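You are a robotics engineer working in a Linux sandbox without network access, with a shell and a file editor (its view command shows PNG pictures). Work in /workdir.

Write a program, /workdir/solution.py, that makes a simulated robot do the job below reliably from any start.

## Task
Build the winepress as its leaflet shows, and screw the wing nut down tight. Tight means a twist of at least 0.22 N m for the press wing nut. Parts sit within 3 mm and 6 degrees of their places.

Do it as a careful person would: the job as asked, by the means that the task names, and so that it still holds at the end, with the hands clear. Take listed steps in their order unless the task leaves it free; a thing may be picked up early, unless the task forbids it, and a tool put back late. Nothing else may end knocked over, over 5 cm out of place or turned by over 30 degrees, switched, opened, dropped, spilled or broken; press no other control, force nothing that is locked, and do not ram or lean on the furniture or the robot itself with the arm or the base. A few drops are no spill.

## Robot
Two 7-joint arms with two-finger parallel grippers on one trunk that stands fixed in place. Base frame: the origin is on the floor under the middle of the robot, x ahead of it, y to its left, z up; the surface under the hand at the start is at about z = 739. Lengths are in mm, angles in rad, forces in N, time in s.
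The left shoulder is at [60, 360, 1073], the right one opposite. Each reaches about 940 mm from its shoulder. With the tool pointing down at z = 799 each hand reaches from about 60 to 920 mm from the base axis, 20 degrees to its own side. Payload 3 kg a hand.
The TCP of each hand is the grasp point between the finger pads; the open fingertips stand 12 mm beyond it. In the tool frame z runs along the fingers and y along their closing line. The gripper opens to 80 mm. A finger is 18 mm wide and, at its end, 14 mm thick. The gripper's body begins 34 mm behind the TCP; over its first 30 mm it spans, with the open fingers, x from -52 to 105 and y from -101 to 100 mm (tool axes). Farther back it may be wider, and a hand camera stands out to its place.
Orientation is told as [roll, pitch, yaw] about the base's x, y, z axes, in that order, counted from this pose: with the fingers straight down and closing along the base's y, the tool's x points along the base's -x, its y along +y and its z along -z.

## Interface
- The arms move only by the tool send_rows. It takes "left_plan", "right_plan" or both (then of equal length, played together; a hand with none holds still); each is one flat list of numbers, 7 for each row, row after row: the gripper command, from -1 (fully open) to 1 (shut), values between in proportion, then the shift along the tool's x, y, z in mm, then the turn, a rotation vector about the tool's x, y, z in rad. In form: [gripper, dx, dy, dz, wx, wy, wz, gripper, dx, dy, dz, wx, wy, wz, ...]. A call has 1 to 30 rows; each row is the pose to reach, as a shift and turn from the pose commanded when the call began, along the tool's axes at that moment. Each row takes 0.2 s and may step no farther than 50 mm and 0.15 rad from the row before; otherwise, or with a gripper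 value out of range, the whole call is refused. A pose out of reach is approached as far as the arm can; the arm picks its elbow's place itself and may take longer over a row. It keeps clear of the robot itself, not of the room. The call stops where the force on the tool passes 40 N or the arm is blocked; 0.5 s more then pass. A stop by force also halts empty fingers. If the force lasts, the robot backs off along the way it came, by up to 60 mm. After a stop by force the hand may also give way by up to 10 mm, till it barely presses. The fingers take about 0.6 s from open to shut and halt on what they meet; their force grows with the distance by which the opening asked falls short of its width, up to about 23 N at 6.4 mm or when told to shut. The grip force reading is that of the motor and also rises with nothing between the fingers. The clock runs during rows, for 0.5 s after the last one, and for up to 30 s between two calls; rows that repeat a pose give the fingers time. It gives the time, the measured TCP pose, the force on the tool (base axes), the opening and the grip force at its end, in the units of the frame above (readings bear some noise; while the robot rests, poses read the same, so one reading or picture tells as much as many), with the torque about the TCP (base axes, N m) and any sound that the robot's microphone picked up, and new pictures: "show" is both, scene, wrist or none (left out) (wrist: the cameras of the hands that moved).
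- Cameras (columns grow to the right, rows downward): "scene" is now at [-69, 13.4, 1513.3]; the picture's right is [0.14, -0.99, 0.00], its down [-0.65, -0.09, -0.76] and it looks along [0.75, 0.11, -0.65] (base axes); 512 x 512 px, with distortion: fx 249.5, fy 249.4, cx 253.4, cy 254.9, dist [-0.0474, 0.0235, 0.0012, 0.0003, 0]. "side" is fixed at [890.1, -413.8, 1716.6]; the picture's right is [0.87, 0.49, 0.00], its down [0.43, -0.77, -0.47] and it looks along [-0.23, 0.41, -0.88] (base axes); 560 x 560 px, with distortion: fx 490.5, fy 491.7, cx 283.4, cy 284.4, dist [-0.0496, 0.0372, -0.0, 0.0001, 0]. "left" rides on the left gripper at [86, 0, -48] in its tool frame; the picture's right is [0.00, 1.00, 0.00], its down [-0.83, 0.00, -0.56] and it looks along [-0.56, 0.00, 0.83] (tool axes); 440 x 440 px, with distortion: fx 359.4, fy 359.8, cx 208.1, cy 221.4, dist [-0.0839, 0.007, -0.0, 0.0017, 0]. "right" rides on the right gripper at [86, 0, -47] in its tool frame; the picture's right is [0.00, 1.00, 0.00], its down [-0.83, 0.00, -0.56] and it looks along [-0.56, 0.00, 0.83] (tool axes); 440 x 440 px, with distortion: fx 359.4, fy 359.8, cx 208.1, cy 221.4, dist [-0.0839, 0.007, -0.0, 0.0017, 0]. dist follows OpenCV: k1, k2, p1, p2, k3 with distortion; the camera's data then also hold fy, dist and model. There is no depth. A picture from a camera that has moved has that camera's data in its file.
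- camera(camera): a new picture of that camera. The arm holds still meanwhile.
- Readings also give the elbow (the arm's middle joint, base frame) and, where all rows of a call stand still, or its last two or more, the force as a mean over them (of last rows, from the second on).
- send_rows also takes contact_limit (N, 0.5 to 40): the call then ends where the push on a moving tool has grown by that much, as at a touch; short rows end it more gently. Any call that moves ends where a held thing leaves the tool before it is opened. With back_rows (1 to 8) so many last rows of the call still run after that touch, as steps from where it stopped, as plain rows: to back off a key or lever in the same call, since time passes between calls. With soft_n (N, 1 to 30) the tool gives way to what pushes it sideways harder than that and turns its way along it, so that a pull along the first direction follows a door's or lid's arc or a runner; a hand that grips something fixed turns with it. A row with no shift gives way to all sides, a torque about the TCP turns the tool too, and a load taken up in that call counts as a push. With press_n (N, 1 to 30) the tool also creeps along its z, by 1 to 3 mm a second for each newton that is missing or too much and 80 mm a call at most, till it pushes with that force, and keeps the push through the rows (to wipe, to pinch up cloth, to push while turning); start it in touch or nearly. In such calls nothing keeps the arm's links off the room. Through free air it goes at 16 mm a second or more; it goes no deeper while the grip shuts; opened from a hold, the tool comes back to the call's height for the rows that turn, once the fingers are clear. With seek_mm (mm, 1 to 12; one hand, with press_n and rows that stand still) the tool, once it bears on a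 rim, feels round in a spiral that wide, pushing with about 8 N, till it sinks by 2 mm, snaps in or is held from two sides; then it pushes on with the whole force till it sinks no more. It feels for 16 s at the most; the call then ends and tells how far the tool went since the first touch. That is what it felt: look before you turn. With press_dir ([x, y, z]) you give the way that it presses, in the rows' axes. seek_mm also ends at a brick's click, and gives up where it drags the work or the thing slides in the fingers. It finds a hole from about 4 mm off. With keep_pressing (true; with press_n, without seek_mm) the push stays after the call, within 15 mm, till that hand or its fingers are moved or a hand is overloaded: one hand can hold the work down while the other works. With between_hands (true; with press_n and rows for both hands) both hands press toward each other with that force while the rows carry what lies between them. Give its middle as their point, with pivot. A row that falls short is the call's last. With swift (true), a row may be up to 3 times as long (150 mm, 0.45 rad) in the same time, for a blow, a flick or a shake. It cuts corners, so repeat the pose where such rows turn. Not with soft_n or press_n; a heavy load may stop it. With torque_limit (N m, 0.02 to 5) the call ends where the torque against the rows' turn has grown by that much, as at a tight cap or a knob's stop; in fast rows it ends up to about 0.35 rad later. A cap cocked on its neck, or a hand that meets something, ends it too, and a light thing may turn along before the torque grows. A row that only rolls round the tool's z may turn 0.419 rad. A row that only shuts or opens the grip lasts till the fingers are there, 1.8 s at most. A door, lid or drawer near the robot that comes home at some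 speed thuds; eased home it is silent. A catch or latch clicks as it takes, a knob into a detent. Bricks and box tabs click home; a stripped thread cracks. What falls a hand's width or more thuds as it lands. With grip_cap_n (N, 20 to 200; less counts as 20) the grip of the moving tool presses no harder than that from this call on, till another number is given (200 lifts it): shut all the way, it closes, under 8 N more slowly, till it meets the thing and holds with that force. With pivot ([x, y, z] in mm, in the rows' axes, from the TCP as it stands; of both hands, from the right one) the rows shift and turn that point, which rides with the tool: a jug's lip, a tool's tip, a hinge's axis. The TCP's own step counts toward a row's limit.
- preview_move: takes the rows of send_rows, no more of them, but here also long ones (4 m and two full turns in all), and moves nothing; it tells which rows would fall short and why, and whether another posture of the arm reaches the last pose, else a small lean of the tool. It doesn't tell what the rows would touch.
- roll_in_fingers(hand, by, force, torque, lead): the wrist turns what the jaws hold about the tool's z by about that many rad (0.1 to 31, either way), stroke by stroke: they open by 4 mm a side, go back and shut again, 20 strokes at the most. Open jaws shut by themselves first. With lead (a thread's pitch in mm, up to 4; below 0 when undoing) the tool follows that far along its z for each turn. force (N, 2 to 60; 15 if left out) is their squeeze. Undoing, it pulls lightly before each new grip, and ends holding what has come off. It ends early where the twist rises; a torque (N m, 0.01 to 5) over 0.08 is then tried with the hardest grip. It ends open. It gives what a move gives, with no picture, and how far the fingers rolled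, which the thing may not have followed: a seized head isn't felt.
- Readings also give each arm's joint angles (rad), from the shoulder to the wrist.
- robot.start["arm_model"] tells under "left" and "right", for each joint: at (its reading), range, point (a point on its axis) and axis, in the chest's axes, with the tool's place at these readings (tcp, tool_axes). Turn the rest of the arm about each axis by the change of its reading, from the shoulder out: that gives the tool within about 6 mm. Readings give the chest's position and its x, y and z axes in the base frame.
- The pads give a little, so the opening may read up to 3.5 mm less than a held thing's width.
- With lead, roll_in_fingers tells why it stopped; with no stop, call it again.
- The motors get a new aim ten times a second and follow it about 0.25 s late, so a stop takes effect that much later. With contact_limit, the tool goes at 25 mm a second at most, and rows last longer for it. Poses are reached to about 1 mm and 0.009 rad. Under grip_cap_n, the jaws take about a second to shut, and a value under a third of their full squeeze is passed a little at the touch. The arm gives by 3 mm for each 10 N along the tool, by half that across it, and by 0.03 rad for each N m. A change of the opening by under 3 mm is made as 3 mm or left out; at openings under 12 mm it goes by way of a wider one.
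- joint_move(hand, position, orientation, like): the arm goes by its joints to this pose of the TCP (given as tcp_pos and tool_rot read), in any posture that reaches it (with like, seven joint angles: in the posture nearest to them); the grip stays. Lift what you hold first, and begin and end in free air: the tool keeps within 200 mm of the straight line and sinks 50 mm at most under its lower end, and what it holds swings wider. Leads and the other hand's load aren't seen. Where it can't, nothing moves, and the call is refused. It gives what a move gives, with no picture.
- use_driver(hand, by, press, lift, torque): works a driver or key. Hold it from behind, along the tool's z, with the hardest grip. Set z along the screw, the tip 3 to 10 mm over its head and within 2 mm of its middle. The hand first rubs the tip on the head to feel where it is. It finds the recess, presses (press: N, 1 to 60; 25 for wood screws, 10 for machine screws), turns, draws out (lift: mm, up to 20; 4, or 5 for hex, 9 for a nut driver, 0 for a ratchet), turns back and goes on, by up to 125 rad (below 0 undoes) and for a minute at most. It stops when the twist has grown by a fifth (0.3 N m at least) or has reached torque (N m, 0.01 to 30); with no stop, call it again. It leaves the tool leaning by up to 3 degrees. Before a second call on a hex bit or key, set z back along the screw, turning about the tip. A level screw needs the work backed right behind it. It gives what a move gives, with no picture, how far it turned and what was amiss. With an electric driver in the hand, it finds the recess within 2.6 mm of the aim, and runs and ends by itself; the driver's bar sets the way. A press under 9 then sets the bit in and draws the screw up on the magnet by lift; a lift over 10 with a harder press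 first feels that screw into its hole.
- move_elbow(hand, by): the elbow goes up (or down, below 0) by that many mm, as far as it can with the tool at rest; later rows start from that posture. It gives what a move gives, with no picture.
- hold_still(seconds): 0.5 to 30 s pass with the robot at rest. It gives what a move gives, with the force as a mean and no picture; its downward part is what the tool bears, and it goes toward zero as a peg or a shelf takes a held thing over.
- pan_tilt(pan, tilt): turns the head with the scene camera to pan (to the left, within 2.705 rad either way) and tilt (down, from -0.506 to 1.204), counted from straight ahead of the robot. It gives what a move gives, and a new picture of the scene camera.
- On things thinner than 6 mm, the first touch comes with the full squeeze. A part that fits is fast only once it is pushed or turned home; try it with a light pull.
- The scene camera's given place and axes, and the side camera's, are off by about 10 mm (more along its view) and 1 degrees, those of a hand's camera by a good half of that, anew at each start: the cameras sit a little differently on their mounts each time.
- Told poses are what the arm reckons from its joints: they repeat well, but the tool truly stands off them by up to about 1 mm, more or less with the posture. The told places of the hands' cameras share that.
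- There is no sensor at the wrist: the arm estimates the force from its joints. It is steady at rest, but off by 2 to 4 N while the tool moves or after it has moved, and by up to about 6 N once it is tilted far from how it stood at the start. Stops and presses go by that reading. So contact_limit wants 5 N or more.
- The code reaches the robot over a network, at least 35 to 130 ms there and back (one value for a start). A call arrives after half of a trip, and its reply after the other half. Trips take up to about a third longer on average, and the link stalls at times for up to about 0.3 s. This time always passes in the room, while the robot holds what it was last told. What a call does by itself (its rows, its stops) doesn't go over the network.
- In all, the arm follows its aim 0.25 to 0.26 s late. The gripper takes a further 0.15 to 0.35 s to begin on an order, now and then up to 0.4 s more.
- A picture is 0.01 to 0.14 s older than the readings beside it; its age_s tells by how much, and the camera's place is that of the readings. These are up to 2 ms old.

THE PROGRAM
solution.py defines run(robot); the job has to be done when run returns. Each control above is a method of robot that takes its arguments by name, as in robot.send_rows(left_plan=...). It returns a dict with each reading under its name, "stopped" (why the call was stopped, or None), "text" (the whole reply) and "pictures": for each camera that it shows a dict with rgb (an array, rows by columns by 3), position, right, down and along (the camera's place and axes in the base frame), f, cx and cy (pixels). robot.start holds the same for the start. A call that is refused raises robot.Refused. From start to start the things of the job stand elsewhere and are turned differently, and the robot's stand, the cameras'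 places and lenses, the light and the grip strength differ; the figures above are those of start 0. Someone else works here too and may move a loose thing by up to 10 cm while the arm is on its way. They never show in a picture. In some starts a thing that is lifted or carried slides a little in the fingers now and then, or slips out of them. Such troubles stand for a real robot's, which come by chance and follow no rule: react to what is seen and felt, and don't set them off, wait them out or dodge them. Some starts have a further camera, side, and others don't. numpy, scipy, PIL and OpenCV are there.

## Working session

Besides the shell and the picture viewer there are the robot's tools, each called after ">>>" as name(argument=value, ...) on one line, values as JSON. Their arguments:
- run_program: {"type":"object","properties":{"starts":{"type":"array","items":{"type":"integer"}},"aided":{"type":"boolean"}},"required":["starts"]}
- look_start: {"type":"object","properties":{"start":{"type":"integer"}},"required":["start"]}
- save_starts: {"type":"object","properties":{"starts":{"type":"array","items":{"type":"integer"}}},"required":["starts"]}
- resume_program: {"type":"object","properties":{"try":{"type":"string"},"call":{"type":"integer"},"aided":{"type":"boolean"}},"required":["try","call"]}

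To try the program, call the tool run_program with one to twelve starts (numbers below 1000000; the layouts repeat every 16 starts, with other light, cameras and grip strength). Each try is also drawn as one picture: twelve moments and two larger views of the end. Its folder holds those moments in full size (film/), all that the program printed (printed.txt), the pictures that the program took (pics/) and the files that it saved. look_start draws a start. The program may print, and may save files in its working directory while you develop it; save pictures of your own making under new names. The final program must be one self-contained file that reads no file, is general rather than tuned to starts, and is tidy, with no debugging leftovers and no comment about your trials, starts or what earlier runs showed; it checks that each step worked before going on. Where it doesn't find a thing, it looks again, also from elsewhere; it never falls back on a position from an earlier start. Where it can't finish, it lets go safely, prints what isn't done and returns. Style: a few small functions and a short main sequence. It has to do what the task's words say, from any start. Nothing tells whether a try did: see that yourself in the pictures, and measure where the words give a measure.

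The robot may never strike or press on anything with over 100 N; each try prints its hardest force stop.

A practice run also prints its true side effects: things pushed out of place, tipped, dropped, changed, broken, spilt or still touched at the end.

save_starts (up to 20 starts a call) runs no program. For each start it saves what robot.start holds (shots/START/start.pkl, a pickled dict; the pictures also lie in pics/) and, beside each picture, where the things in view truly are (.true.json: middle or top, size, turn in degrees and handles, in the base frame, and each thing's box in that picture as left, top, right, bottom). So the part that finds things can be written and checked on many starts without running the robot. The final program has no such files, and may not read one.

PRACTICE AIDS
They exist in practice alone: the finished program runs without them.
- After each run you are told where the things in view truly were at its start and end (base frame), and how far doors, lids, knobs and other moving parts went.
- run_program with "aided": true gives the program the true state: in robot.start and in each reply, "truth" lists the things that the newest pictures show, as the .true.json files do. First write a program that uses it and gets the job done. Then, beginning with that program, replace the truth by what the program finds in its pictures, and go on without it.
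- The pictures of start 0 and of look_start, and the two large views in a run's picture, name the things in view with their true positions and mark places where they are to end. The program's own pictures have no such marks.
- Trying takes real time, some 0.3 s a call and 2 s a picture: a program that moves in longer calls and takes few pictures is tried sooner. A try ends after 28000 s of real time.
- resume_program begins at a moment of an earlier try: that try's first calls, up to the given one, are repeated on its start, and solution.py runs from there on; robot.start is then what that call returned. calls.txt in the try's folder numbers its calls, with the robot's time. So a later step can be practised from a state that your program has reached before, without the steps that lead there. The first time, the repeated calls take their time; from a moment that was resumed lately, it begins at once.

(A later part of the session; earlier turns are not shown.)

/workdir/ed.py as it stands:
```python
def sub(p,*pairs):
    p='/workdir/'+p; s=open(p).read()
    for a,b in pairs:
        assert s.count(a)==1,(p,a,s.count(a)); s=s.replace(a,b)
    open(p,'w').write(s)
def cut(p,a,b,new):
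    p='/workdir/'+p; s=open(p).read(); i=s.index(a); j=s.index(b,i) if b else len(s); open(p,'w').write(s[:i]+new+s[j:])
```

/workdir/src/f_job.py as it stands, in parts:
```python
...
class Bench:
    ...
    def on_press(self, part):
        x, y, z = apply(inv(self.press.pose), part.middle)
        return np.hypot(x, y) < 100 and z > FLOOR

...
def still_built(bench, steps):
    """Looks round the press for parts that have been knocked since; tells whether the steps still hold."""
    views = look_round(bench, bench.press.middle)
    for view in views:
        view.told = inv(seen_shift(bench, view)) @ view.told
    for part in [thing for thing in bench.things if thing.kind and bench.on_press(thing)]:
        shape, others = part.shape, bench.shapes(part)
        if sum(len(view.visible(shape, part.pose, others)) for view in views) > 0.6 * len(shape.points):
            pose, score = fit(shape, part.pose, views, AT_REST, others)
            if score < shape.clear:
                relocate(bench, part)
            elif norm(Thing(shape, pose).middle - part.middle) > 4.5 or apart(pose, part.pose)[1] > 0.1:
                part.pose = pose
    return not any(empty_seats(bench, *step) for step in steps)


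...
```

```bash
cd /workdir && cat src/a_geometry.py src/b_models.py src/d_arm.py
```

```text
"""Builds the winepress from its parts and screws the wing nut down.

Things are found by fitting their known shapes to the edges in the hand cameras' pictures. Each
part is carried along a path that is checked against all else, and is looked at once it is placed.
Lengths are in mm, angles in rad; a pose is a 4 x 4 matrix in the base frame.
"""
from contextlib import suppress
from functools import cache
from itertools import chain, product
from typing import NamedTuple

import cv2
import numpy as np
from numpy import pi
from numpy.linalg import inv, norm
from scipy.spatial import ConvexHull, KDTree
from scipy.spatial.transform import Rotation

# ------------------------------------------------------------------------------------------ poses

DOWN = np.diag([-1.0, 1.0, -1.0])


def spin(vector):
    return Rotation.from_rotvec(vector).as_matrix()


def twist(pose):
    return Rotation.from_matrix(pose[:3, :3]).as_rotvec()


def frame(place=(0, 0, 0), axes=np.eye(3)):
    pose = np.eye(4)
    pose[:3, :3], pose[:3, 3] = axes, place
    return pose


def upright(x=0, y=0, z=0, yaw=0):
    return frame((x, y, z), spin([0, 0, yaw]))


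def nudge(step):
    return frame(step[:3], spin(step[3:]))


def raised(pose, by):
    return upright(z=by) @ pose


def apply(pose, points):
    return np.asarray(points, float) @ pose[:3, :3].T + pose[:3, 3]


def wrap(angle):
    return (angle + pi) % (2 * pi) - pi


def yaw_and_lean(axes):
    """Splits a rotation into a turn about z and a following turn about a level axis."""
    lean = np.cross([0, 0, 1], axes[:, 2])
    lean *= np.arctan2(norm(lean), axes[2, 2]) / max(norm(lean), 1e-9)
    level = spin(-lean) @ axes
    return np.arctan2(level[1, 0], level[0, 0]), lean


def apart(a, b):
    """The distance and the angle between two poses."""
    return norm(a[:3, 3] - b[:3, 3]), norm(twist(inv(a) @ b))


# ----------------------------------------------------------------------------------------- solids


def loft(*levels):
    """The corners of a stack of rectangles, each given as z, x0, x1, y0, y1."""
    return np.array([(x, y, z) for z, x0, x1, y0, y1 in levels for x in (x0, x1) for y in (y0, y1)], float)


def box(x0, x1, y0, y1, z0, z1):
    return loft((z0, x0, x1, y0, y1), (z1, x0, x1, y0, y1))


def prism(outline, z0, z1):
    return np.array([(x, y, z) for x, y in outline for z in (z0, z1)], float)


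def lathe(*levels, angles=np.arange(36) * pi / 18):
    """The corners of a turned body, with each level given as z, radius."""
    return np.array([(r * np.cos(a), r * np.sin(a), z) for z, r in levels for a in angles])


def hollow(*levels, gap=0.0, count=48):
    """The convex pieces of a turned body with a hole; a gap may open it toward -x."""
    angles = np.linspace(gap - pi, pi - gap, count + 1)
    return [lathe(*levels, angles=angles[i:i + 2]) for i in range(count)]


def ring(r0, r1, z0, z1, gap=0.0):
    return hollow((z0, r0), (z0, r1), (z1, r0), (z1, r1), gap=gap)


def turned(corners, yaw):
    return apply(upright(yaw=yaw), corners)


class Solid:
    """A union of convex solids, each given by its corners."""

    def __init__(self, solids):
        self.corners, self.hulls = solids, [ConvexHull(corners) for corners in solids]
        planes = [np.unique(hull.equations.round(4), axis=0) for hull in self.hulls]
        self.planes = np.vstack(planes).astype(np.float32)
        self.firsts = np.cumsum([0] + [len(p) for p in planes[:-1]])
        self.bounds = np.array([np.vstack(solids).min(0), np.vstack(solids).max(0)])

    def heights(self, points):
        return points.astype(np.float32) @ self.planes[:, :3].T + self.planes[:, 3]

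    def holds(self, points, margin=0.0):
        return (np.maximum.reduceat(self.heights(points), self.firsts, axis=1) < margin).any(1)

    def hides(self, eye, points):
        """Which of the points the shape hides from the eye."""
        a, b = self.heights(points) + 0.08, self.heights(eye[None])
        with np.errstate(divide="ignore", invalid="ignore"):
            t = a / (a - b)
        enter = np.maximum.reduceat(np.where(a > 0, np.where(b > 0, 9, t), 0), self.firsts, axis=1)
        leave = np.minimum.reduceat(np.where((a <= 0) & (b > 0), t, 1), self.firsts, axis=1)
        return (enter < leave).any(1)


class Shape(Solid):
    """A solid with points along its edges and all over it. Its rounded solids show their outline
    alone, and its blind ones only hide things. It counts as seen where a picture confirms the
    share `clear` of its edges."""

    def __init__(self, colour, solids, rounded=(), blind=(), pitch=2.5, clear=0.46):
        super().__init__([*solids, *rounded, *blind])
        self.colour, self.clear = colour, clear
        rows = [list(self.edge_rows(hull, pitch)) for hull in self.hulls[:len(solids) + len(rounded)]]
        soft = np.repeat(np.arange(len(rows)) >= len(solids), list(map(len, rows)))
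        rows = np.array(list(chain(*rows)))
        point, _, n1, n2 = np.hsplit(rows, 4)
        cos = (n1 * n2).sum(1, keepdims=True)
        in1, in2 = (n2 - cos * n1) / np.sqrt(1 - cos ** 2), (n1 - cos * n2) / np.sqrt(1 - cos ** 2)
        seam = self.holds(point + 0.6 * in1 - 0.15 * n1) | self.holds(point + 0.6 * in2 - 0.15 * n2)
        keep = ~(seam | self.holds(point + 0.15 * (n1 + n2)))
        self.points, self.tangents, self.n1, self.n2 = np.hsplit(rows[keep], 4)
        self.sharp = cos[keep, 0] < 0.93
        self.crisp = self.sharp & ~soft[keep]
        faces = [self.face_points(hull.points[face]) for hull in self.hulls for face in hull.simplices]
        cloud = np.vstack([self.points, *self.corners, *faces])
        self.cloud = cloud[np.unique((cloud / 3).round(), axis=0, return_index=True)[1]]

    @staticmethod
    def edge_rows(hull, pitch):
        """Yields points on the hull's edges, each with its tangent and the two faces' normals."""
        for face, corner in product(range(len(hull.simplices)), range(3)):
            other = hull.neighbors[face, corner]
            n1, n2 = hull.equations[[face, other], :3]
            if other > face and n1 @ n2 < 0.9999:
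                a, b = hull.points[np.delete(hull.simplices[face], corner)]
                count = round(norm(b - a) / pitch)
                for i in range(count):
                    yield [*(a + (b - a) * (i + 0.5) / count), *((b - a) / norm(b - a)), *n1, *n2]

    @staticmethod
    def face_points(triangle):
        count = int(np.sqrt(norm(np.cross(*(triangle[1:] - triangle[0])))) / 10)
        shares = [(i, j, count - i - j) for i in range(count + 1) for j in range(count + 1 - i)]
        return np.array(shares) @ triangle / count if count else triangle


# ------------------------------------------------------------------------------------- the things
# Each shape has its origin at its foot. The press has its spout toward -x and its rib along y.

TABLE = 739.0
FLOOR = 56.0
SOCKET_RADIUS, SOCKET_DEPTH = 69.0, 18.0
SPINDLE_TOP = FLOOR + 124.7
SLOTS = [upright(x, 0, 10) for x in (-100, -50, 0, 50, 100)]


def press_shapes():
    """The whole base, and its spout alone, which tells its turn."""
    top, bevel = FLOOR + SOCKET_DEPTH, FLOOR + SOCKET_DEPTH - 2.6
    inner = loft((FLOOR, 59, 63.69, -9.2, 9.2), (bevel, 59, 63.7, -9.2, 9.2), (top, 59, 62.5, -9.2, 9.2))
    outer = loft((FLOOR, 74.4, 80.4, -11.2, 11.2), (bevel, 74.4, 80.4, -11.2, 11.2), (top, 76, 80.4, -11.2, 11.2))
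    wedge = np.array([(x, side * (y + more), z) for z, more in ((FLOOR, 1.1), (bevel, 1.1), (top, 0))
                      for x, y in ((67.3, 2.4), (78.4, 5.9)) for side in (-1, 1)])
    sockets = [turned(solid, (k + shift) * pi / 5)
               for k in range(10) for solid, shift in ((inner, 0), (outer, 0), (wedge, 0.5))]
    spout = [np.array([(x, side * y, FLOOR + z) for y in (13.3, 17.1)
                       for x, z in ((-94, 15), (-94, -2), (-122, 4.7), (-122, -2.8))]) for side in (-1, 1)]
    rib = box(-2.1, 2.1, -55.9, 55.9, FLOOR, FLOOR + 7.5)
    spindle = lathe((FLOOR, 6.1), (SPINDLE_TOP - 4.4, 6.1), (SPINDLE_TOP, 4.2), angles=np.arange(18) * pi / 9)
    rim, pan = ring(93.9, 98.2, FLOOR - 2, FLOOR + 14.9, gap=0.15), lathe((FLOOR - 2, 95), (FLOOR, 95))
    legs = [turned(loft((0, 82, 108, -12, 12), (FLOOR - 8, 68, 88, -9, 9)), k * 2 * pi / 3) for k in range(3)]
    return Shape("red", [*rim, *sockets, *spout, rib, spindle], blind=[pan, *legs]), Shape("red", spout, blind=[pan])


def notched_bar(y0, y1, z0, top):
    floor = top - 5
    lips = [loft((floor - 1, s * 37.2, s * 42.3, y0, y1), (floor, s * 37.2, s * 42.3, y0, y1),
                 (top, s * 38.4, s * 42.3, y0, y1)) for s in (-1, 1)]
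    tooth = loft((floor - 1, -15.2, 15.2, y0, y1), (floor, -15.2, 15.2, y0, y1), (top, -14.2, 14.2, y0, y1))
    return [box(-42.3, 42.3, y0, y1, z0, floor), tooth, *lips]


def board_solids():
    arc = lathe((0, 56.5), angles=np.linspace(0.044, pi - 0.044, 25))[:, :2]
    outlines = ([*arc[:12], (8, 2.5), (5, 8.2)], [*arc[13:], (-8, 2.5), (-5, 8.2)], [*arc[11:14], (5, 8.2), (-5, 8.2)])
    return notched_bar(15.6, 35.7, 12.8, 34) + [prism(outline, 0, 13.8) for outline in outlines]


def stave_solids():
    return [loft((0, -5, 5, -17, 17), (89, -5, 5, -17, 17), (98, -2, 2, -13, 13)), box(-10.7, 10.7, -3, 3, 60, 66)]


def rack_shapes():
    """The empty rack, and one that is full of staves."""
    ends = [-124.5, *(slot[0, 3] + side for slot in SLOTS for side in (-5.8, 5.8)), 124.5]
    bars = [box(x0, x1, -32, 32, 0, 23.3) for x0, x1 in np.reshape(ends, (-1, 2))]
    rails = [box(-124.5, 124.5, 17.8 * side, 32 * side, 0, 23.3) for side in (-1, 1)]
    staves = [apply(slot, solid) for slot in SLOTS for solid in stave_solids()]
    return (Shape("wood", [box(-124.5, 124.5, -32, 32, 0, 10), *bars, *rails]),
            Shape("wood", [box(-124.5, 124.5, -32, 32, 0, 23.3), *staves]))


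def plate_solids():
    """The disc and its hub, with a thin disc on that to stand for the mouth of the hole."""
    mouth = lathe((20, 6.7), (20.8, 6.7), angles=np.arange(18) * pi / 9)
    return [lathe((0, 40.2), (6, 40.2)), lathe((5, 17), (20.5, 17)), mouth]


def nut_shape():
    hub = hollow((0, 6.3), (0, 13.8), (1.2, 15), (21, 15), (22.2, 13.8), (22.2, 7.5), (20.9, 6.3), count=32)
    wing = np.vstack([box(11, 42, -3.2, 3.2, 9.2, 19.3), box(14, 39, -6.1, 6.1, 9.2, 19.3),
                      box(14, 39, -3.2, 3.2, 6.3, 22.1)])
    return Shape("red", hub, rounded=[wing, turned(wing, pi)], pitch=1.5, clear=0.39)


PRESS, SPOUT = press_shapes()
RACK, FULL_RACK = rack_shapes()
LEAFLET = Shape("grey", [apply(nudge([0, 0, 0, 0, 0.49, 0]), box(0, 1.5, -210, 210, 0, 297))], pitch=5)
BOARD = Shape("plum", board_solids(), pitch=1.5)
BLOCK = Shape("wood", notched_bar(-10.1, 10.1, 0, 30), pitch=1.5)
STAVE = Shape("wood", stave_solids(), pitch=1.5)
HOOP = Shape("grey", ring(77.3, 80.3, 0, 15.5) + [box(s * 79, s * 106, -6.1, 6.1, 0, 15.2) for s in (-1, 1)], clear=0.34)
PLATE = Shape("grey", plate_solids(), pitch=1.5, clear=0.34)
NUT = nut_shape()

# The logarithms of red over green and of red over blue, less those of the table.
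TINTS = {"table": (0, 0), "grey": (0.11, 0), "wood": (0.36, 0.52), "plum": (0.4, 0.25), "red": (0.65, 0.6)}


def finger_boxes(gap):
    """The fingers in the tool frame, as x0, x1, y0, y1, z0, z1."""
    steps = ((9, 14, -7, 11.5), (10, 20, -15, -7), (11, 26, -35, -15))
    return [(-x, x, *sorted((s * gap / 2, s * (gap / 2 + y))), z0, z1) for s in (-1, 1) for x, y, z0, z1 in steps]


BODY_BOXES = [(-22, 22, -102, 102, -50, -34), (-26, 26, -102, 102, -72, -50), (-32, 32, -102, 102, -110, -72),
              (-54, -22, -17, 17, -82, -38), (66, 107, -17, 17, -84, -43), (22, 70, -9, 9, -100, -58),
              (-52, 52, -52, 52, -260, -104), (-92, 92, -40, 40, -150, -116), (-40, 40, -92, 92, -150, -116),
              (-72, 72, -72, 72, -150, -116)]


# ------------------------------------------------------------------------------------------- arms

SIDES = {"left": 1, "right": -1}
CAMERA_PLACE = np.array([86.0, 0.0, -47.5])
CAMERA_SLANT = 0.597
REST_JOINTS = [-0.29, -0.5, 0.0, 2.55, 0.0, 1.1, -0.29]


class Trouble(Exception):
    """A step did not work."""


class Stuck(Trouble):
    """An arm did not get where it was to go."""


class Lost(Trouble):
    """A part is not where it was thought to be."""

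    def __init__(self, part):
        super().__init__(f"the {part.kind.name} is not where it was")
        self.part = part


def tool_pose(place, yaw, lean=(0, 0, 0)):
    return frame(place, spin(lean) @ spin([0, 0, yaw]) @ DOWN)


def viewpoint(target, distance, yaw, slant):
    """The tool pose from which its camera sees the target, slant rad off the plumb line."""
    heading = spin([0, 0, yaw])
    axes = heading @ spin([0, CAMERA_SLANT - slant, 0]) @ DOWN
    eye = np.asarray(target) - distance * heading @ [np.sin(slant), 0, -np.cos(slant)]
    return frame(eye - axes @ CAMERA_PLACE, axes)


class Hand:
    """One arm with its gripper and camera."""

    def __init__(self, robot, side):
        self.robot, self.side, self.sign = robot, side, SIDES[side]
        self.reading = dict(robot.start)
        self.shoulder = np.add(self.reading["chest position"], [60, 360 * self.sign, 0])
        self.aim, self.rest = self.pose, tool_pose((430, 470 * self.sign, 1060), 0)
        self.opening = 80.0
        self.load, self.held = None, None  # the part in the fingers and its pose in the tool frame
        self.mount = np.eye(4)
        self.table_tint = np.zeros(2)

    def read(self, name):
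        return np.array(self.reading[f"{self.side}_{name}"], float)

    @property
    def pose(self):
        return frame(self.read("tcp_pos"), Rotation.from_euler("xyz", self.read("tool_rot")).as_matrix() @ DOWN)

    @property
    def gap(self):
        return float(self.read("finger_gap"))

    def call(self, control, **arguments):
        try:
            reply = getattr(self.robot, control)(**arguments)
        except self.robot.Refused as refusal:
            raise Stuck(f"{control} was refused: {refusal}") from refusal
        self.reading.update(reply)
        return reply

    def wrist_turn(self, pose):
        """The last joint's angle at this pose, counted from the middle of its range."""
        arm = pose[:3, 3] - 207 * pose[:3, 2] - self.shoulder
        x, y, _ = (arm - [0, 0, 0.55 * norm(arm[:2])]) @ pose[:3, :3]
        return wrap(0.785 * self.sign - np.arctan2(y, -x))

    def heading(self, pose):
        """The tool's lean, and its yaw with as many whole turns as the wrist needs for it."""
        yaw, lean = yaw_and_lean(pose[:3, :3] @ DOWN)
        x, y, _ = pose[:3, 3] - self.shoulder
        rough = np.arctan2(y, x) - 0.785 * self.sign + self.wrist_turn(pose)
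        return rough + wrap(yaw - rough), lean

    def wrist(self, pose):
        """Where the forearm ends at this pose."""
        flange = pose[:3, 3] - 207 * pose[:3, 2]
        inward = self.shoulder - flange
        inward -= (inward @ pose[:3, 2]) * pose[:3, 2]
        return flange + 88 * inward / norm(inward)

    def housing(self, pose):
        """Points along the wrist's housing, which stands out to the right of the forearm."""
        wrist = self.wrist(pose)
        aside = np.cross(self.shoulder - wrist, pose[:3, 2])
        return wrist + np.outer([-10, 45, 95], aside / norm(aside))

    def spare_reach(self, pose):
        """By how much the arm could still stretch at this pose."""
        return 719.4 - norm(self.wrist(pose) - self.shoulder)

    def reaches(self, pose):
        return self.spare_reach(pose) > 8 and abs(self.wrist_turn(pose)) < 2.92

    def between(self, a, b, step, turn):
        """Poses from after a up to b, turning the way that the wrist allows."""
        (yaw, lean_a), (yaw_b, lean_b) = self.heading(a), self.heading(b)
        by = yaw_b - yaw
        count = int(max(apart(a, b)[0] / step, np.hypot(by, norm(lean_b - lean_a)) / turn)) + 1
        return [tool_pose(a[:3, 3] + t * (b - a)[:3, 3], yaw + t * by, lean_a + t * (lean_b - lean_a))
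                for t in np.arange(1, count + 1) / count]

    def play(self, poses, **options):
        """Runs through the poses; returns why the arm stopped early, or None."""
        for first in range(0, len(poses), 30):
            batch = poses[first:first + 30]
            steps = [inv(self.aim) @ pose for pose in batch]
            rows = [float(v) for s in steps for v in (1 - self.opening / 40, *s[:3, 3], *twist(s))]
            reply = self.call("send_rows", **{f"{self.side}_plan": rows}, **options)
            distance, angle = apart(self.pose, batch[-1])
            stopped = reply["stopped"] or ("it fell short" if distance > 8 or angle > 0.08 else None)
            self.aim = self.pose if stopped else batch[-1]
            if self.load:
                self.load.pose = self.pose @ self.held
                if self.gap < 2:
                    raise Lost(self.load)
            if stopped:
                return stopped
        return None

    def move(self, *targets, step=40.0, turn=0.14):
        poses = [self.aim]
        for target in targets:
            poses += self.between(poses[-1], target, step, turn) + [target]
        stopped = self.play(poses[1:])
        if stopped:
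            raise Stuck(f"the {self.side} arm stopped on its way: {stopped}")

    def settle(self, target):
        """Moves a short way, slowly, and corrects what the arm's friction leaves of it."""
        self.move(target, step=10, turn=0.06)
        for _ in range(4):
            distance, angle = apart(self.pose, target)
            if distance < 0.4 and angle < 0.004:
                break
            error = inv(self.pose) @ target
            self.play([target @ nudge(0.6 * np.r_[error[:3, 3], twist(error)])] * 2)
            self.aim = target

    def lower(self, target, force=8.0):
        """Goes gently to the target; tells whether it met something on the way."""
        poses = self.between(self.aim, target, 4, 0.03)
        return self.play(poses + [target], contact_limit=force) is not None

    @property
    def wound(self):
        """Whether the upper arm has turned far from its plain posture, toward the shoulder's stops."""
        return abs(self.read("joint angles")[2]) > 0.9

    def unwind(self):
        """Takes the plain posture at the resting place."""
        self.call("joint_move", hand=self.side, position=self.rest[:3, 3].tolist(), orientation=[0, 0, 0],
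                  like=REST_JOINTS)
        self.aim = self.pose

    def feel_in(self):
        """Presses the load down on the rim that it has met, and feels round for the hole."""
        self.play([self.aim] * 2, press_n=8, seek_mm=4, press_dir=[-float(v) for v in self.aim[2, :3]])
        self.aim = self.pose

    def open(self, opening):
        self.opening, self.load = float(min(opening, 80)), None
        self.play([self.aim] * 2)

    def shut(self, part):
        self.opening, self.load, self.held = 0.0, part, inv(self.pose) @ part.pose
        self.play([self.aim] * 2)

    def look(self):
        self.call("hold_still", seconds=0.5)
        picture = self.call("camera", camera=self.side)["pictures"][self.side]
        return View(picture, self)
```

```bash
cd /workdir && cat src/c_vision.py; cat mk.py; cat an.py; cat dev_tail.py
```

```text
# ----------------------------------------------------------------------------------------- seeing

EDGE_NOISE = 1.5
CELL = 2.0


class View:
    """A picture of a hand camera."""

    def __init__(self, picture, hand):
        axes = np.array([picture["right"], picture["down"], picture["along"]]).T
        self.told = frame(picture["position"], Rotation.from_matrix(axes).as_matrix())
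        self.hand, self.tool = hand, hand.pose
        self.focal = np.array([picture["f"], picture.get("fy", picture["f"])])
        self.centre = np.array([picture["cx"], picture["cy"]])
        self.lens = np.array(picture.get("dist", np.zeros(5)), float)
        colour = cv2.GaussianBlur(np.log(picture["rgb"].astype(np.float32) + 12), (0, 0), 0.7)
        grey = colour.mean(2, keepdims=True)
        self.image = np.dstack([grey, 2 * (colour - grey)])
        self.twin = None  # an image with another background; only edges that it shows too then count
        self.tint = cv2.blur(colour[..., :1] - colour[..., 1:], (2, 2))
        self.fingers = Solid([box(*np.add(b, (-1.5, 1.5, 0, 0, -1, 1))) for b in finger_boxes(hand.gap)])

    @property
    def pose(self):
        return self.told @ self.hand.mount

    def pixels(self, points):
        local = apply(inv(self.pose), points)
        x, y = np.clip(local[..., :2] / np.maximum(local[..., 2:], 1), -1.5, 1.5).T
        k1, k2, p1, p2, k3 = self.lens
        r = x * x + y * y
        scale = 1 + r * (k1 + r * (k2 + r * k3))
        bent = [x * scale + 2 * p1 * x * y + p2 * (r + 2 * x * x), y * scale + p1 * (r + 2 * y * y) + 2 * p2 * x * y]
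        return np.array(bent).T * self.focal + self.centre

    def coloured(self, colour):
        """1 on and next to the pixels of that colour."""
        distances = {name: norm(self.tint - self.hand.table_tint - tint, axis=2) for name, tint in TINTS.items()}
        mask = (distances[colour] < np.min(list(distances.values()), axis=0) + 0.03).astype(np.uint8)
        return cv2.dilate(cv2.medianBlur(mask, 3), np.ones((5, 5))).astype(np.float32)

    def cover(self, solids, margin=0):
        """The pixels that these convex solids cover."""
        mask = np.zeros(self.image.shape[:2], np.uint8)
        for corners in solids:
            cv2.fillConvexPoly(mask, cv2.convexHull(self.pixels(corners).round().astype(np.int32)), 1)
        return cv2.dilate(mask, np.ones((2 * margin + 1,) * 2))

    def open_pixels(self, hidden=()):
        """1 where neither a finger nor one of the hidden things is in the way."""
        things = [(self.fingers, self.tool), *hidden]
        mask = 1 - self.cover([apply(pose, corners) for shape, pose in things for corners in shape.corners], margin=3)
        return cv2.erode(mask, np.ones((5, 5)), borderValue=0).astype(np.float32)

    def visible(self, shape, pose, others=()):
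        """The indices of the shape's edge points that show as edges in this picture."""
        eye = apply(inv(pose), self.pose[:3, 3])
        sight = eye - shape.points
        sight /= norm(sight, axis=1, keepdims=True)
        face1, face2 = (sight * shape.n1).sum(1), (sight * shape.n2).sum(1)
        facing = np.where(shape.crisp, np.maximum(face1, face2) > 0.12, face1 * face2 < 0)
        pixels = self.pixels(apply(pose, shape.points))
        seen = np.flatnonzero(facing & ((pixels > 3) & (pixels < np.subtract(self.image.shape[1::-1], 4))).all(1))
        for other, place in [(self.fingers, self.tool), (shape, pose), *others]:
            relative = inv(place) @ pose
            seen = seen[~other.hides(apply(relative, eye), apply(relative, shape.points[seen]))]
        return seen

    def profiles(self, pixels, normals, offsets):
        """The strength of edges across the normals, at these offsets from the pixels."""
        line = pixels[:, None] + offsets[:, None] * normals[:, None]
        across, along = 0.5 * normals[:, None], 1.3 * normals[:, None, ::-1] * [1, -1]
        steps = [sum(sample(image, line + k * along + across) - sample(image, line + k * along - across)
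                     for k in (-1, 0, 1)) for image in (self.image, self.twin) if image is not None]
        return norm(steps, axis=3).min(0) / 3


def sample(image, pixels):
    return cv2.remap(image, pixels.astype(np.float32), None, cv2.INTER_CUBIC)


class Belief:
    """What is known of some unknowns: their mean and covariance."""

    def __init__(self, spread):
        self.mean, self.cov = np.zeros(len(spread)), np.diag(np.square(spread))

    def update(self, view, shape, place, others=()):
        """Fits the shape, which stands at place(unknowns), to a view. Returns how many of its
        edge points lie on edges of the picture, and how many should."""
        x, cov, root = self.mean, self.cov, np.linalg.cholesky(self.cov)
        for reach in (0, 3, 2, 1.5, 1.5):
            if reach in (0, 3):
                seen = view.visible(shape, place(x), others)
            if len(seen) < 20:
                return np.zeros(2)
            pixels, normals, slopes = linearise(view, shape, seen, place, x)
            if not reach:
                x = x + rough_step(view, pixels, normals, slopes, cov)
                continue
            offsets, strengths = nearest_edges(view, pixels, normals, reach)
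            step = np.zeros(len(x))
            for _ in range(4):
                weights = strengths / (1 + (4 * (offsets - slopes @ step) / reach) ** 2) / EDGE_NOISE ** 2
                cov = inv(inv(self.cov) + slopes.T @ (weights[:, None] * slopes))
                step = cov @ (slopes.T @ (weights * offsets) + inv(self.cov) @ (self.mean - x))
            x = x + step
        self.mean, self.cov = x, cov
        hits = (strengths * (abs(offsets - slopes @ step) < 0.8)) @ importance(slopes @ root)
        coloured = sample(view.coloured(shape.colour), pixels[None]).mean()
        return np.array([hits * min(1, coloured / 0.75), len(seen)])


def linearise(view, shape, seen, place, x):
    """The edge points' pixels and normals, and how each unknown moves them along the normals."""
    points = shape.points[seen]
    pixels = view.pixels(apply(place(x), points))
    tangents = view.pixels(apply(place(x), points + shape.tangents[seen] / 2)) - pixels
    normals = tangents[:, ::-1] * [-1, 1] / (norm(tangents, axis=1, keepdims=True) + 1e-9)
    slopes = [((view.pixels(apply(place(x + 1e-4 * unit), points)) - pixels) * normals).sum(1) / 1e-4
              for unit in np.eye(len(x))]
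    return pixels, normals, np.array(slopes).T


def importance(slopes):
    """How much each edge point tells that the others don't; short edges get their say this way."""
    shares = (slopes @ inv(slopes.T @ slopes + 20 * np.eye(slopes.shape[1])) * slopes).sum(1) + 1e-9
    return shares / shares.mean()


def rough_step(view, pixels, normals, slopes, cov):
    """Tries many likely changes of the unknowns; returns the one that puts most points on edges."""
    some = slice(None, None, len(pixels) // 500 + 1)
    slopes, root = slopes[some], np.linalg.cholesky(cov)
    reach = int(np.clip(3 * norm(slopes @ root, axis=1).max(), 4, 60))
    edges = view.profiles(pixels[some], normals[some], np.arange(-reach, reach + 0.1, 0.5))
    edges = np.maximum(edges - cv2.blur(edges, (17, 1)), 0)
    edges *= importance(slopes @ root)[:, None] / (edges + 0.03)
    random, best = np.random.default_rng(0), np.zeros((1, len(cov)))
    for spread in (1.2, 0.5, 0.25, 0.12):
        tries = np.vstack([best, best[random.integers(len(best), size=1500)]
                           + spread * random.normal(size=(1500, len(cov)))])
        columns = np.clip(2 * (tries @ (slopes @ root).T + reach) + 0.5, 0, 4 * reach).astype(int)
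        blurred = cv2.GaussianBlur(edges, (0, 1), max(1, 0.2 * spread * reach))
        merit = blurred[np.arange(len(edges)), columns].mean(1) * np.exp(-0.008 * (tries ** 2).sum(1))
        best = tries[np.argsort(-merit)[:20]]
    return root @ best[0]


def nearest_edges(view, pixels, normals, reach):
    """The offset to the best edge near each pixel, and its clearness from 0 to 1."""
    offsets = np.arange(-reach - 0.5, reach + 0.6, 0.5)
    edges = view.profiles(pixels, normals, offsets)
    before, here, after = edges[:, :-2], edges[:, 1:-1], edges[:, 2:]
    merit = np.sqrt(here) * np.exp(-0.7 * (offsets[1:-1] / reach) ** 2) * ((here >= before) & (here > after))
    best = np.arange(len(pixels)), merit.argmax(1)
    shift = 0.25 * (before - after)[best] / np.minimum((before - 2 * here + after)[best], -1e-6)
    found = merit[best] > 0
    return (offsets[1:-1][best[1]] + shift) * found, np.clip((here[best] - 0.012) / 0.04, 0, 1) * found


def fit(shape, pose, views, spread, others=(), axes=None):
    """The best pose near the given one, and the share of the shape's edges that the views confirm.
    The spread is that of the shifts and turns in the frame axes, by default a level one at the pose."""
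    axes = frame(pose[:3, 3]) if axes is None else axes
    belief = Belief(spread)

    def place(x):
        return axes @ nudge(x) @ inv(axes) @ pose

    hits, points = sum(belief.update(view, shape, place, others) for view in views)
    return place(belief.mean), hits / max(points, 40)


class Search:
    """Looks for a shape on a stretch of the table, by the level edges that several views show."""

    def __init__(self, shape, views, area, known=()):
        self.shape, self.views = shape, views
        self.grid = np.moveaxis(np.mgrid[area[0]:area[1]:CELL, area[2]:area[3]:CELL], 0, 2)
        self.masks = [np.dstack([view.open_pixels(known), view.coloured(shape.colour)]) for view in views]
        self.levels = {}

    def edge_maps(self, height):
        """For each of 12 directions, how clearly an edge of that direction shows in each cell."""
        if height not in self.levels:
            points = np.dstack([self.grid, np.full(self.grid.shape[:2], TABLE + height)])
            angles = np.arange(12)[:, None, None].astype(np.float32) * pi / 12
            total, count = 0, 0.2
            for view, mask in zip(self.views, self.masks):
                pixels = view.pixels(points)
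                flat = sample(view.image, pixels)
                free, coloured = np.moveaxis(sample(mask, pixels) > 0.7, 2, 0)
                gx, gy = cv2.Sobel(flat, -1, 0, 1, scale=1 / 8), cv2.Sobel(flat, -1, 1, 0, scale=1 / 8)
                cos, sin = (gy * gy - gx * gx).sum(2), -2 * (gx * gy).sum(2)
                size = np.hypot(cos, sin) + 1e-9
                match = np.maximum((cos * np.cos(2 * angles) + sin * np.sin(2 * angles)) / size, 0) ** 2
                total, count = total + match * (free * coloured * size / (size + 0.002)), count + free
            self.levels[height] = (total / count).astype(np.float32)
        return self.levels[height]

    def candidates(self, rest, count):
        """The likeliest poses of the shape, lying on the table as rest tells, with their merits."""
        shape = self.shape
        points, tangents = apply(rest, shape.points), shape.tangents @ rest[:3, :3].T
        upward = np.maximum(shape.n1 @ rest[2, :3], shape.n2 @ rest[2, :3]) > 0.4
        keep = np.flatnonzero(upward & shape.sharp & (abs(tangents[:, 2]) < 0.25) & (points[:, 2] < 120))
        keep = keep[~shape.hides(apply(inv(rest), [0, 0, 1e4]), shape.points[keep])]
        keep = keep[np.random.default_rng(0).permutation(len(keep))[:240]]
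        points, directions = points[keep], np.arctan2(tangents[keep, 1], tangents[keep, 0])
        pad, (rows, columns) = int(norm(points[:, :2], axis=1).max() / CELL) + 2, self.grid.shape[:2]
        heights = (points[:, 2] / 3).round() * 3
        maps = {h: np.pad(self.edge_maps(h), ((0, 0), (pad, pad), (pad, pad))) for h in set(heights)}
        best, best_yaw = np.zeros((2, rows, columns), np.float32)
        for yaw in np.arange(-pi, pi, 1.3 / pad):
            merit = np.zeros((rows, columns), np.float32)
            cells = (turned(points, yaw)[:, :2] / CELL).round().astype(int) + pad
            for (i, j), height, direction in zip(cells, heights, np.round((directions + yaw) * 12 / pi)):
                merit += maps[height][int(direction) % 12, i:i + rows, j:j + columns]
            best_yaw[merit > best] = yaw
            best = np.maximum(best, merit)
        peaks = np.argwhere(best == cv2.dilate(best, np.ones((9, 9))))
        peaks = sorted(map(tuple, peaks), key=lambda cell: -best[cell])[:count]
        return [(upright(*self.grid[cell], TABLE, best_yaw[cell]) @ rest, best[cell] / len(points)) for cell in peaks]


class Hunt:
    """Looks for a part that may lie any way up, also on other things, by the edges in several views
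    that none of the known things accounts for."""

    def __init__(self, shape, views, area, known):
        self.shape, self.views, self.random = shape, views, np.random.default_rng(0)
        self.distances = [self.strange_edges(view, known) for view in views]
        self.some = self.random.choice(np.flatnonzero(shape.sharp), 70, replace=False)
        self.grid = np.moveaxis(np.mgrid[area[0]:area[1]:4, area[2]:area[3]:4, TABLE - 6:TABLE + 170:4], 0, 3)
        self.taken = self.grid[..., 2] < TABLE - 3
        for other, pose in known:
            local = apply(inv(pose), self.grid)
            near = ((local > other.bounds[0]) & (local < other.bounds[1])).all(3)
            pieces = np.array_split(local[near], 20)
            self.taken[near] |= np.concatenate([other.holds(piece, -2) for piece in pieces])

    def strange_edges(self, view, known):
        """For each of 8 directions, each pixel's distance to such an edge of that direction."""
        smooth = cv2.GaussianBlur(view.image, (0, 0), 0.7)
        doubled = ((cv2.Sobel(smooth, -1, 1, 0) + 1j * cv2.Sobel(smooth, -1, 0, 1)) ** 2).sum(2)
        slope = 125 * np.sqrt(doubled)
        grain = cv2.medianBlur(np.clip(abs(slope), 0, 255).astype(np.uint8), 25)
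        slope *= 10 / np.clip(grain, 6, 18)
        edges = cv2.Canny(slope.real.astype(np.int16), slope.imag.astype(np.int16), 24, 40, L2gradient=True) > 0
        free = view.open_pixels() * view.coloured(self.shape.colour)
        for shape, pose in known:
            seen = view.visible(shape, pose, [other for other in known if other[1] is not pose])
            ends = [view.pixels(apply(pose, shape.points[seen] + k * shape.tangents[seen])) for k in (-1.5, 1.5)]
            cv2.polylines(free, list(np.stack(ends, 1).round().astype(np.int32)), False, 0, thickness=4)
        masks = [edges & (free > 0) & (np.cos(np.angle(doubled) - pi - k * pi / 4) > 0.6) for k in range(8)]
        return np.array([cv2.distanceTransform((~mask).astype(np.uint8), cv2.DIST_L2, 3) for mask in masks])

    def look_up(self, index, points, tangents=None):
        """How far the points are from strange edges in one view, in mm, and which are in its picture."""
        view, distances = self.views[index], self.distances[index]
        pixels = view.pixels(points)
        cells = np.clip(pixels.round(), 0, np.subtract(distances.shape[:0:-1], 1)).astype(int)
        if tangents is None:
            distances = distances.min(0)[cells[..., 1], cells[..., 0]]
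        else:
            way = view.pixels(points + tangents) - pixels
            directions = (np.arctan2(way[..., 1], way[..., 0]) * 8 / pi).round().astype(int) % 8
            distances = distances[directions, cells[..., 1], cells[..., 0]]
        return distances * norm(points - view.pose[:3, 3], axis=-1) / view.focal[0], (abs(cells - pixels) < 1).all(-1)

    def seeds(self, count):
        """Points in the room, drawn where the views agree on a strange edge."""
        points = self.grid[~self.taken]
        total, views = 0, 0.7
        for index in range(len(self.views)):
            distances, inside = self.look_up(index, points)
            total, views = total + inside * np.exp(-(distances / 2.5) ** 2), views + inside
        chances = (total / views) ** 5 + 1e-12
        return self.random.choice(points, count, p=chances / chances.sum())

    def merits(self, places, turns, blur):
        """For each of many poses, the share of the shape's edges that lie near strange ones, less the
        share that lies in other things."""
        shape, axes = self.shape, turns.as_matrix()
        points, tangents = (v[self.some] @ axes.transpose(0, 2, 1) for v in (shape.points, shape.tangents))
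        total, count = 0, 20
        for index, view in enumerate(self.views):
            sight = (view.pose[:3, 3] - places)[:, None] @ axes - shape.points[self.some]
            facing = np.maximum((sight * shape.n1[self.some]).sum(2), (sight * shape.n2[self.some]).sum(2)) > 0
            distances, inside = self.look_up(index, points + places[:, None], tangents)
            total += (facing * inside / (1 + (distances / blur) ** 2)).sum(1)
            count += (facing * inside).sum(1)
        cells = ((points + places[:, None] - self.grid[0, 0, 0]) / 4).round().astype(int)
        return total / count - self.taken.take(np.ravel_multi_index(cells.T, self.taken.shape, "clip")).mean(0)

    def guesses(self, seeds, ups):
        """Poses with a point of the shape at each seed; half of them have one of the ups upward."""
        count, random = len(seeds), self.random
        directions = np.where(random.random((count, 1)) < 0.5, random.choice(ups, count), random.normal(size=(count, 3)))
        polar = np.arctan2(np.hypot(*directions.T[:2]), directions[:, 2])
        angles = [random.uniform(-pi, pi, count), -polar, -np.arctan2(directions[:, 1], directions[:, 0])]
        turns = Rotation.from_euler("ZYZ", np.transpose(angles))
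        return seeds - turns.apply(random.choice(self.shape.points, count)), turns

    def candidates(self, ups):
        """The likeliest poses, and the very best turned over. They come from many guesses, of which
        the better ones are improved step by step."""
        places, turns = self.guesses(self.seeds(60000), ups)
        merits = np.concatenate([self.merits(places[i:i + 3000], turns[i:i + 3000], 5) for i in range(0, 60000, 3000)])
        middle = self.shape.bounds.mean(0)
        for keep, size in zip(np.geomspace(200, 12, 16).astype(int), np.geomspace(6, 0.8, 16)):
            best = np.argsort(-merits)[:keep].repeat(30)
            steps = size * self.random.normal(size=(len(best), 6)) * (self.random.random((len(best), 6)) < 0.5)
            steps[::30] = 0
            middles = places[best] + turns[best].apply(middle + steps[:, :3])
            turns = turns[best] * Rotation.from_rotvec(steps[:, 3:] / 25)
            places = middles - turns.apply(middle)
            merits = self.merits(places, turns, 0.7 + 0.7 * size)
            best = merits.reshape(-1, 30).argmax(1) + 30 * np.arange(keep)
            places, turns, merits = places[best], turns[best], merits[best]
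        poses = [frame(places[i], turns[i].as_matrix()) for i in np.argsort(-merits)]
        return poses + [poses[0] @ frame(middle, spin(pi * axis)) @ frame(-middle) for axis in np.eye(3)]


"""mk.py final | dev [run_dir call] [extra.py]"""
import sys,glob,pickle
a=sys.argv[1:]
s=''.join(open(f).read() for f in sorted(glob.glob('src/*.py'))).rstrip()+'\n'
if a[0]=='dev':
    s+=open('devlib.py').read()+open('dev_tail.py').read()
    if len(a)>2:
        s+=f"BASE={a[2]}\nRESUME=[m for n,m in pickle.load(open('/workdir/{a[1]}/rec.pkl','rb'))[2] if n=={a[2]}][0]\n"
    if a[-1].endswith('.py'): s+=open(a[-1]).read()
open('solution.py','w').write(s); compile(s,'solution.py','exec')
"""an.py run... : only the odd lines, each with its MOVE"""
import sys,re
for run in sys.argv[1:]:
    print('==',run); mv=None; n=0; last=None
    for l in open(f'runs/{run}/log.txt'):
        l=re.sub(r' +',' ',l.strip()); l=re.sub(r"dict_keys\(\['(\w+)'.*?\]\)|dict_keys\(\[\]\)",lambda m:(m.group(1) or '')[:7],l)
        l=re.sub(r'stopped in row (\d+) \(\w+ hand\): (.{22}).*?(err|\[)',r'row \1 \2 \3',l); l=re.sub(r' l-?0\.[0-4],-?0\.[0-4]','',l); l=re.sub(r'(\d\d\d)\.\d',r'\1',l)
        w=l.split()[1]
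        if w=='MOVE': mv=l; continue
        low=w=='fit' and float(l.split()[3])<.55
        if w=='play' and 'contact' in l and mv and 'RELAY' in mv: continue
        if (w.isupper() or w in('play','seek') or low or 'True' in l and w=='half_turn') :
            if mv: print(mv.split('->')[0][:100]); mv=None
            if l[4:]!=last and n<45: print('  ',l[:130]); n+=1
            last=l[4:]
# ---- dev only
import traceback, sys, os
LOG=[]; REC=None; LAST={}
def show(T):
    y,l=yaw_and_lean(T[:3,:3]); return f'[{T[0,3]:.1f} {T[1,3]:.1f} {T[2,3]:.1f} y{np.degrees(y):.0f} l{np.degrees(l[0]):.1f},{np.degrees(l[1]):.1f}]'
def vec(v,n=1): return '('+' '.join(f'{x:.{n}f}' for x in v)+')'
def ncalls(): return (REC.i if hasattr(type(REC),'Refused') else len(REC.calls))+globals().get('BASE',0)
def log(*a): LOG.append(f'{ncalls():4d} '+' '.join(map(str,a)))
NAMES={id(v):k for k,v in list(globals().items()) if isinstance(v,Shape)}
FITS=[]; KEEP=False
_fit=fit
def fit(shape,pose,views,spread,others=(),axes=None):
    T,sc=_fit(shape,pose,views,spread,others,axes); LAST['score']=sc
    if spread is AT_REST and len(views)>1: LAST['multi'].append((NAMES[id(shape)],sc,norm(Thing(shape,T).middle-Thing(shape,pose).middle)))
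    if axes is not None: LAST.setdefault('inhand',[]).append((sc,T))
    elif len(views)==1 and shape is not SPOUT:
        log('   fit',NAMES.get(id(shape)),f'{sc:.2f}',vec((T-pose)[:3,3]),vec(np.degrees(twist(T@inv(pose)))))
    return T,sc
_play=Hand.play
def play(s,poses,**o):
    try: r=_play(s,poses,**o)
    except Lost: log('SLIPPED',s.reading['stopped'],show(s.pose),s.gap); raise
    if r or 'seek_mm' in o: log('   play',s.side,o.keys(),str(r)[:75],'err',vec((s.pose-poses[-1])[:3,3]),'F',vec(s.read('force')),'z',round(s.pose[2,3],1))
    if 'seek_mm' in o: log('   seek',s.reading['text'][:400].replace('\n',' '))
    return r
Hand.play=play
def wrapf(name,before=None,after=None):
    f=globals()[name]
    def g(*a,**k):
        if before: before(*a,**k)
        r=f(*a,**k)
        if after: after(r,*a,**k)
        return r
    globals()[name]=g
def snap(b):
    K={id(v):k for k,v in globals().items() if isinstance(v,Kind)}
    H=[{k:(dict(v) if k=='reading' else (b.things.index(v) if v else None) if k=='load' else v) for k,v in h.__dict__.items() if k!='robot'} for h in b.hands]
    for h in H: h['reading'].pop('pictures',None)
    return dict(things=[(NAMES[id(t.shape)],K.get(id(t.kind)),{k:v for k,v in t.__dict__.items() if k not in('shape','kind','used')}) for t in b.things],hands=H)
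def restore(b,s):
    b.things=[]
    for sh,k,d in s['things']:
        t=Thing(globals()[sh],None,globals().get(k)); t.__dict__.update(d); b.things.append(t)
    b.press=b.things[0]
    for h,d in zip(b.hands,s['hands']):
        h.__dict__.update(d); h.load=b.things[d['load']] if d.get('load') else None
def mark(b,*a,**k):
    if not hasattr(type(REC),'Refused'):
        s=snap(b); s['arg']=[b.things.index(x) for x in a if isinstance(x,Thing) and x in b.things]; REC.marks.append((ncalls(),s))
def b_take(b,m): log('MOVE',m.part.kind.name,m.hand.side,f'w{m.grip.width} tilt {np.arcsin(m.grip.pose[2,0]):.2f}','' if m.to_seat else 'RELAY',show(m.part.pose),'->',show(m.goal))
for n in('advance','stroke_start','recover','still_built'): wrapf(n,mark)
def a_still(r,b,s):
    log('   checked' if r else 'CHECK FAILED',*[f'{n[:2]}{sc:.2f}/{d:.1f}' for n,sc,d in LAST['multi']])
wrapf('still_built',lambda b,s:LAST.update(multi=[]),a_still)
wrapf('half_turn',None,lambda r,h,slowly:log('   half_turn',r,h.read('torque')[2]))
wrapf('take',b_take,lambda r,b,m:log('   gap',m.hand.gap,'force',m.hand.read('grip_force')))
wrapf('set_in',None,lambda r,m,feel:log('   set_in' if r else 'NOT IN',round((m.hand.pose@m.hand.held-m.release)[2,3],1)))
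wrapf('empty_hands',lambda b:log('EMPTY_HANDS',repr(sys.exc_info()[1])))
_unw=Hand.unwind
def unw(s): a=s.read('joint angles'); _unw(s); log('UNWIND',s.side,vec(a,2),vec(s.read('joint angles'),2),s.reading['stopped'])
Hand.unwind=unw
wrapf('hand_over',None,lambda r,b,m:log('HANDED',m.hand.side,'->',r.side,r.gap))
wrapf('set_aside',lambda b,h:log('ASIDE'))
def b_refit(b,h,v): LAST['inhand']=[]; LAST['held']=h.held
def a_refit(r,b,h,v):
    T=v.tool@h.held; sc=[s for s,P in LAST['inhand'] if np.allclose(P,T)]; d=(h.held-LAST['held'])[:3,3]; a=np.degrees(twist(h.held@inv(LAST['held'])))
    log('   held' if sc and norm(d)<3.5 and norm(a)<3 else 'HELD',f'{sc[0]:.2f}' if sc else 'unseen %.2f'%max(s for s,_ in LAST['inhand']),vec(d),vec(a))
    if KEEP: FITS.append((ncalls(),v,h.load.shape,T))
wrapf('refit_load',b_refit,a_refit)
def truths(h,p):
    return [(t['centre'],t['yaw'],t['tilt']) for t in h.reading.get('truth',[]) or [] if norm(np.array(t['centre'])-p.middle)<15]
wrapf('inspect',None,lambda r,b,h,p:log('   stands',show(inv(b.press.pose)@p.pose if b.on_press(p) else p.pose),*truths(h,p)))
wrapf('hunt',lambda b,p,v,a:LAST.update(t=time.time()),lambda r,b,p,v,a:log('HUNT',p.kind.name,len(v),f'{r[1]:.2f}',show(r[0]),round(time.time()-LAST['t'])))
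wrapf('relocate',None,lambda r,b,p:log('RELOCATED',vec(p.middle),*[truths(h,p) for h in b.hands]))
wrapf('calibrate',None,lambda r,h:log('calib',h.side,vec(h.mount[:3,3]),show(r)))
wrapf('take_stock',None,lambda r,b,v:log('things',r,*[NAMES[id(t.shape)][:3]+vec(t.pose[:2,3],0) for t in b.things if t.kind is not STAVES]))
_survey=survey
def survey(b):
    LAST['bench']=b
    if not RESUME: return _survey(b)
    restore(b,RESUME)
    if RESUME.get('arg') and b.things[RESUME['arg'][0]].kind is not NUTS and RECOVER: recover(b,b.things[RESUME['arg'][0]])
RESUME=None; BASE=0; RECOVER=True
_run=run
def run(robot):
    global REC
    REC=robot if isinstance(robot,Player) else Recorder(robot)
    try: _run(REC)
    except Diverged as e: log('DIVERGED',e)
    except Exception as e: m='EXC '+repr(e)+' at '+' '.join(f'{f.name}:{f.lineno}' for f in traceback.extract_tb(e.__traceback__)[-9:] if f.name!='g'); log(m); print(m)
    finally:
        if REC is not robot: REC.save(); open('log.txt','w').write('\n'.join(LOG)+'\n')

_call=Hand.call
def call(s,c,**a):
    r=_call(s,c,**a); t=[l for l in r['text'].split('\n') if any(w in l for w in ('sound','hear','thud','crack','click','leant'))]
    if t: log('SOUND',*t)
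    return r
Hand.call=call
```

```bash
cd /workdir && python - <<'E'
from ed import sub
sub('src/f_job.py',("""    for part in [thing for thing in bench.things if thing.kind and bench.on_press(thing)]:
""","""    for part in [thing for thing in bench.things if thing.kind in dict(steps) and bench.on_press(thing)]:
""")) if False else None
sub('src/f_job.py',("""    for part in [thing for thing in bench.things if thing.kind and bench.on_press(thing)]:
""","""    parts = [thing for thing in bench.things if any(thing.kind is kind for kind, _ in steps)]
    for part in filter(bench.on_press, parts):
"""))
E
python mk.py dev
```

```text
(no output)
```

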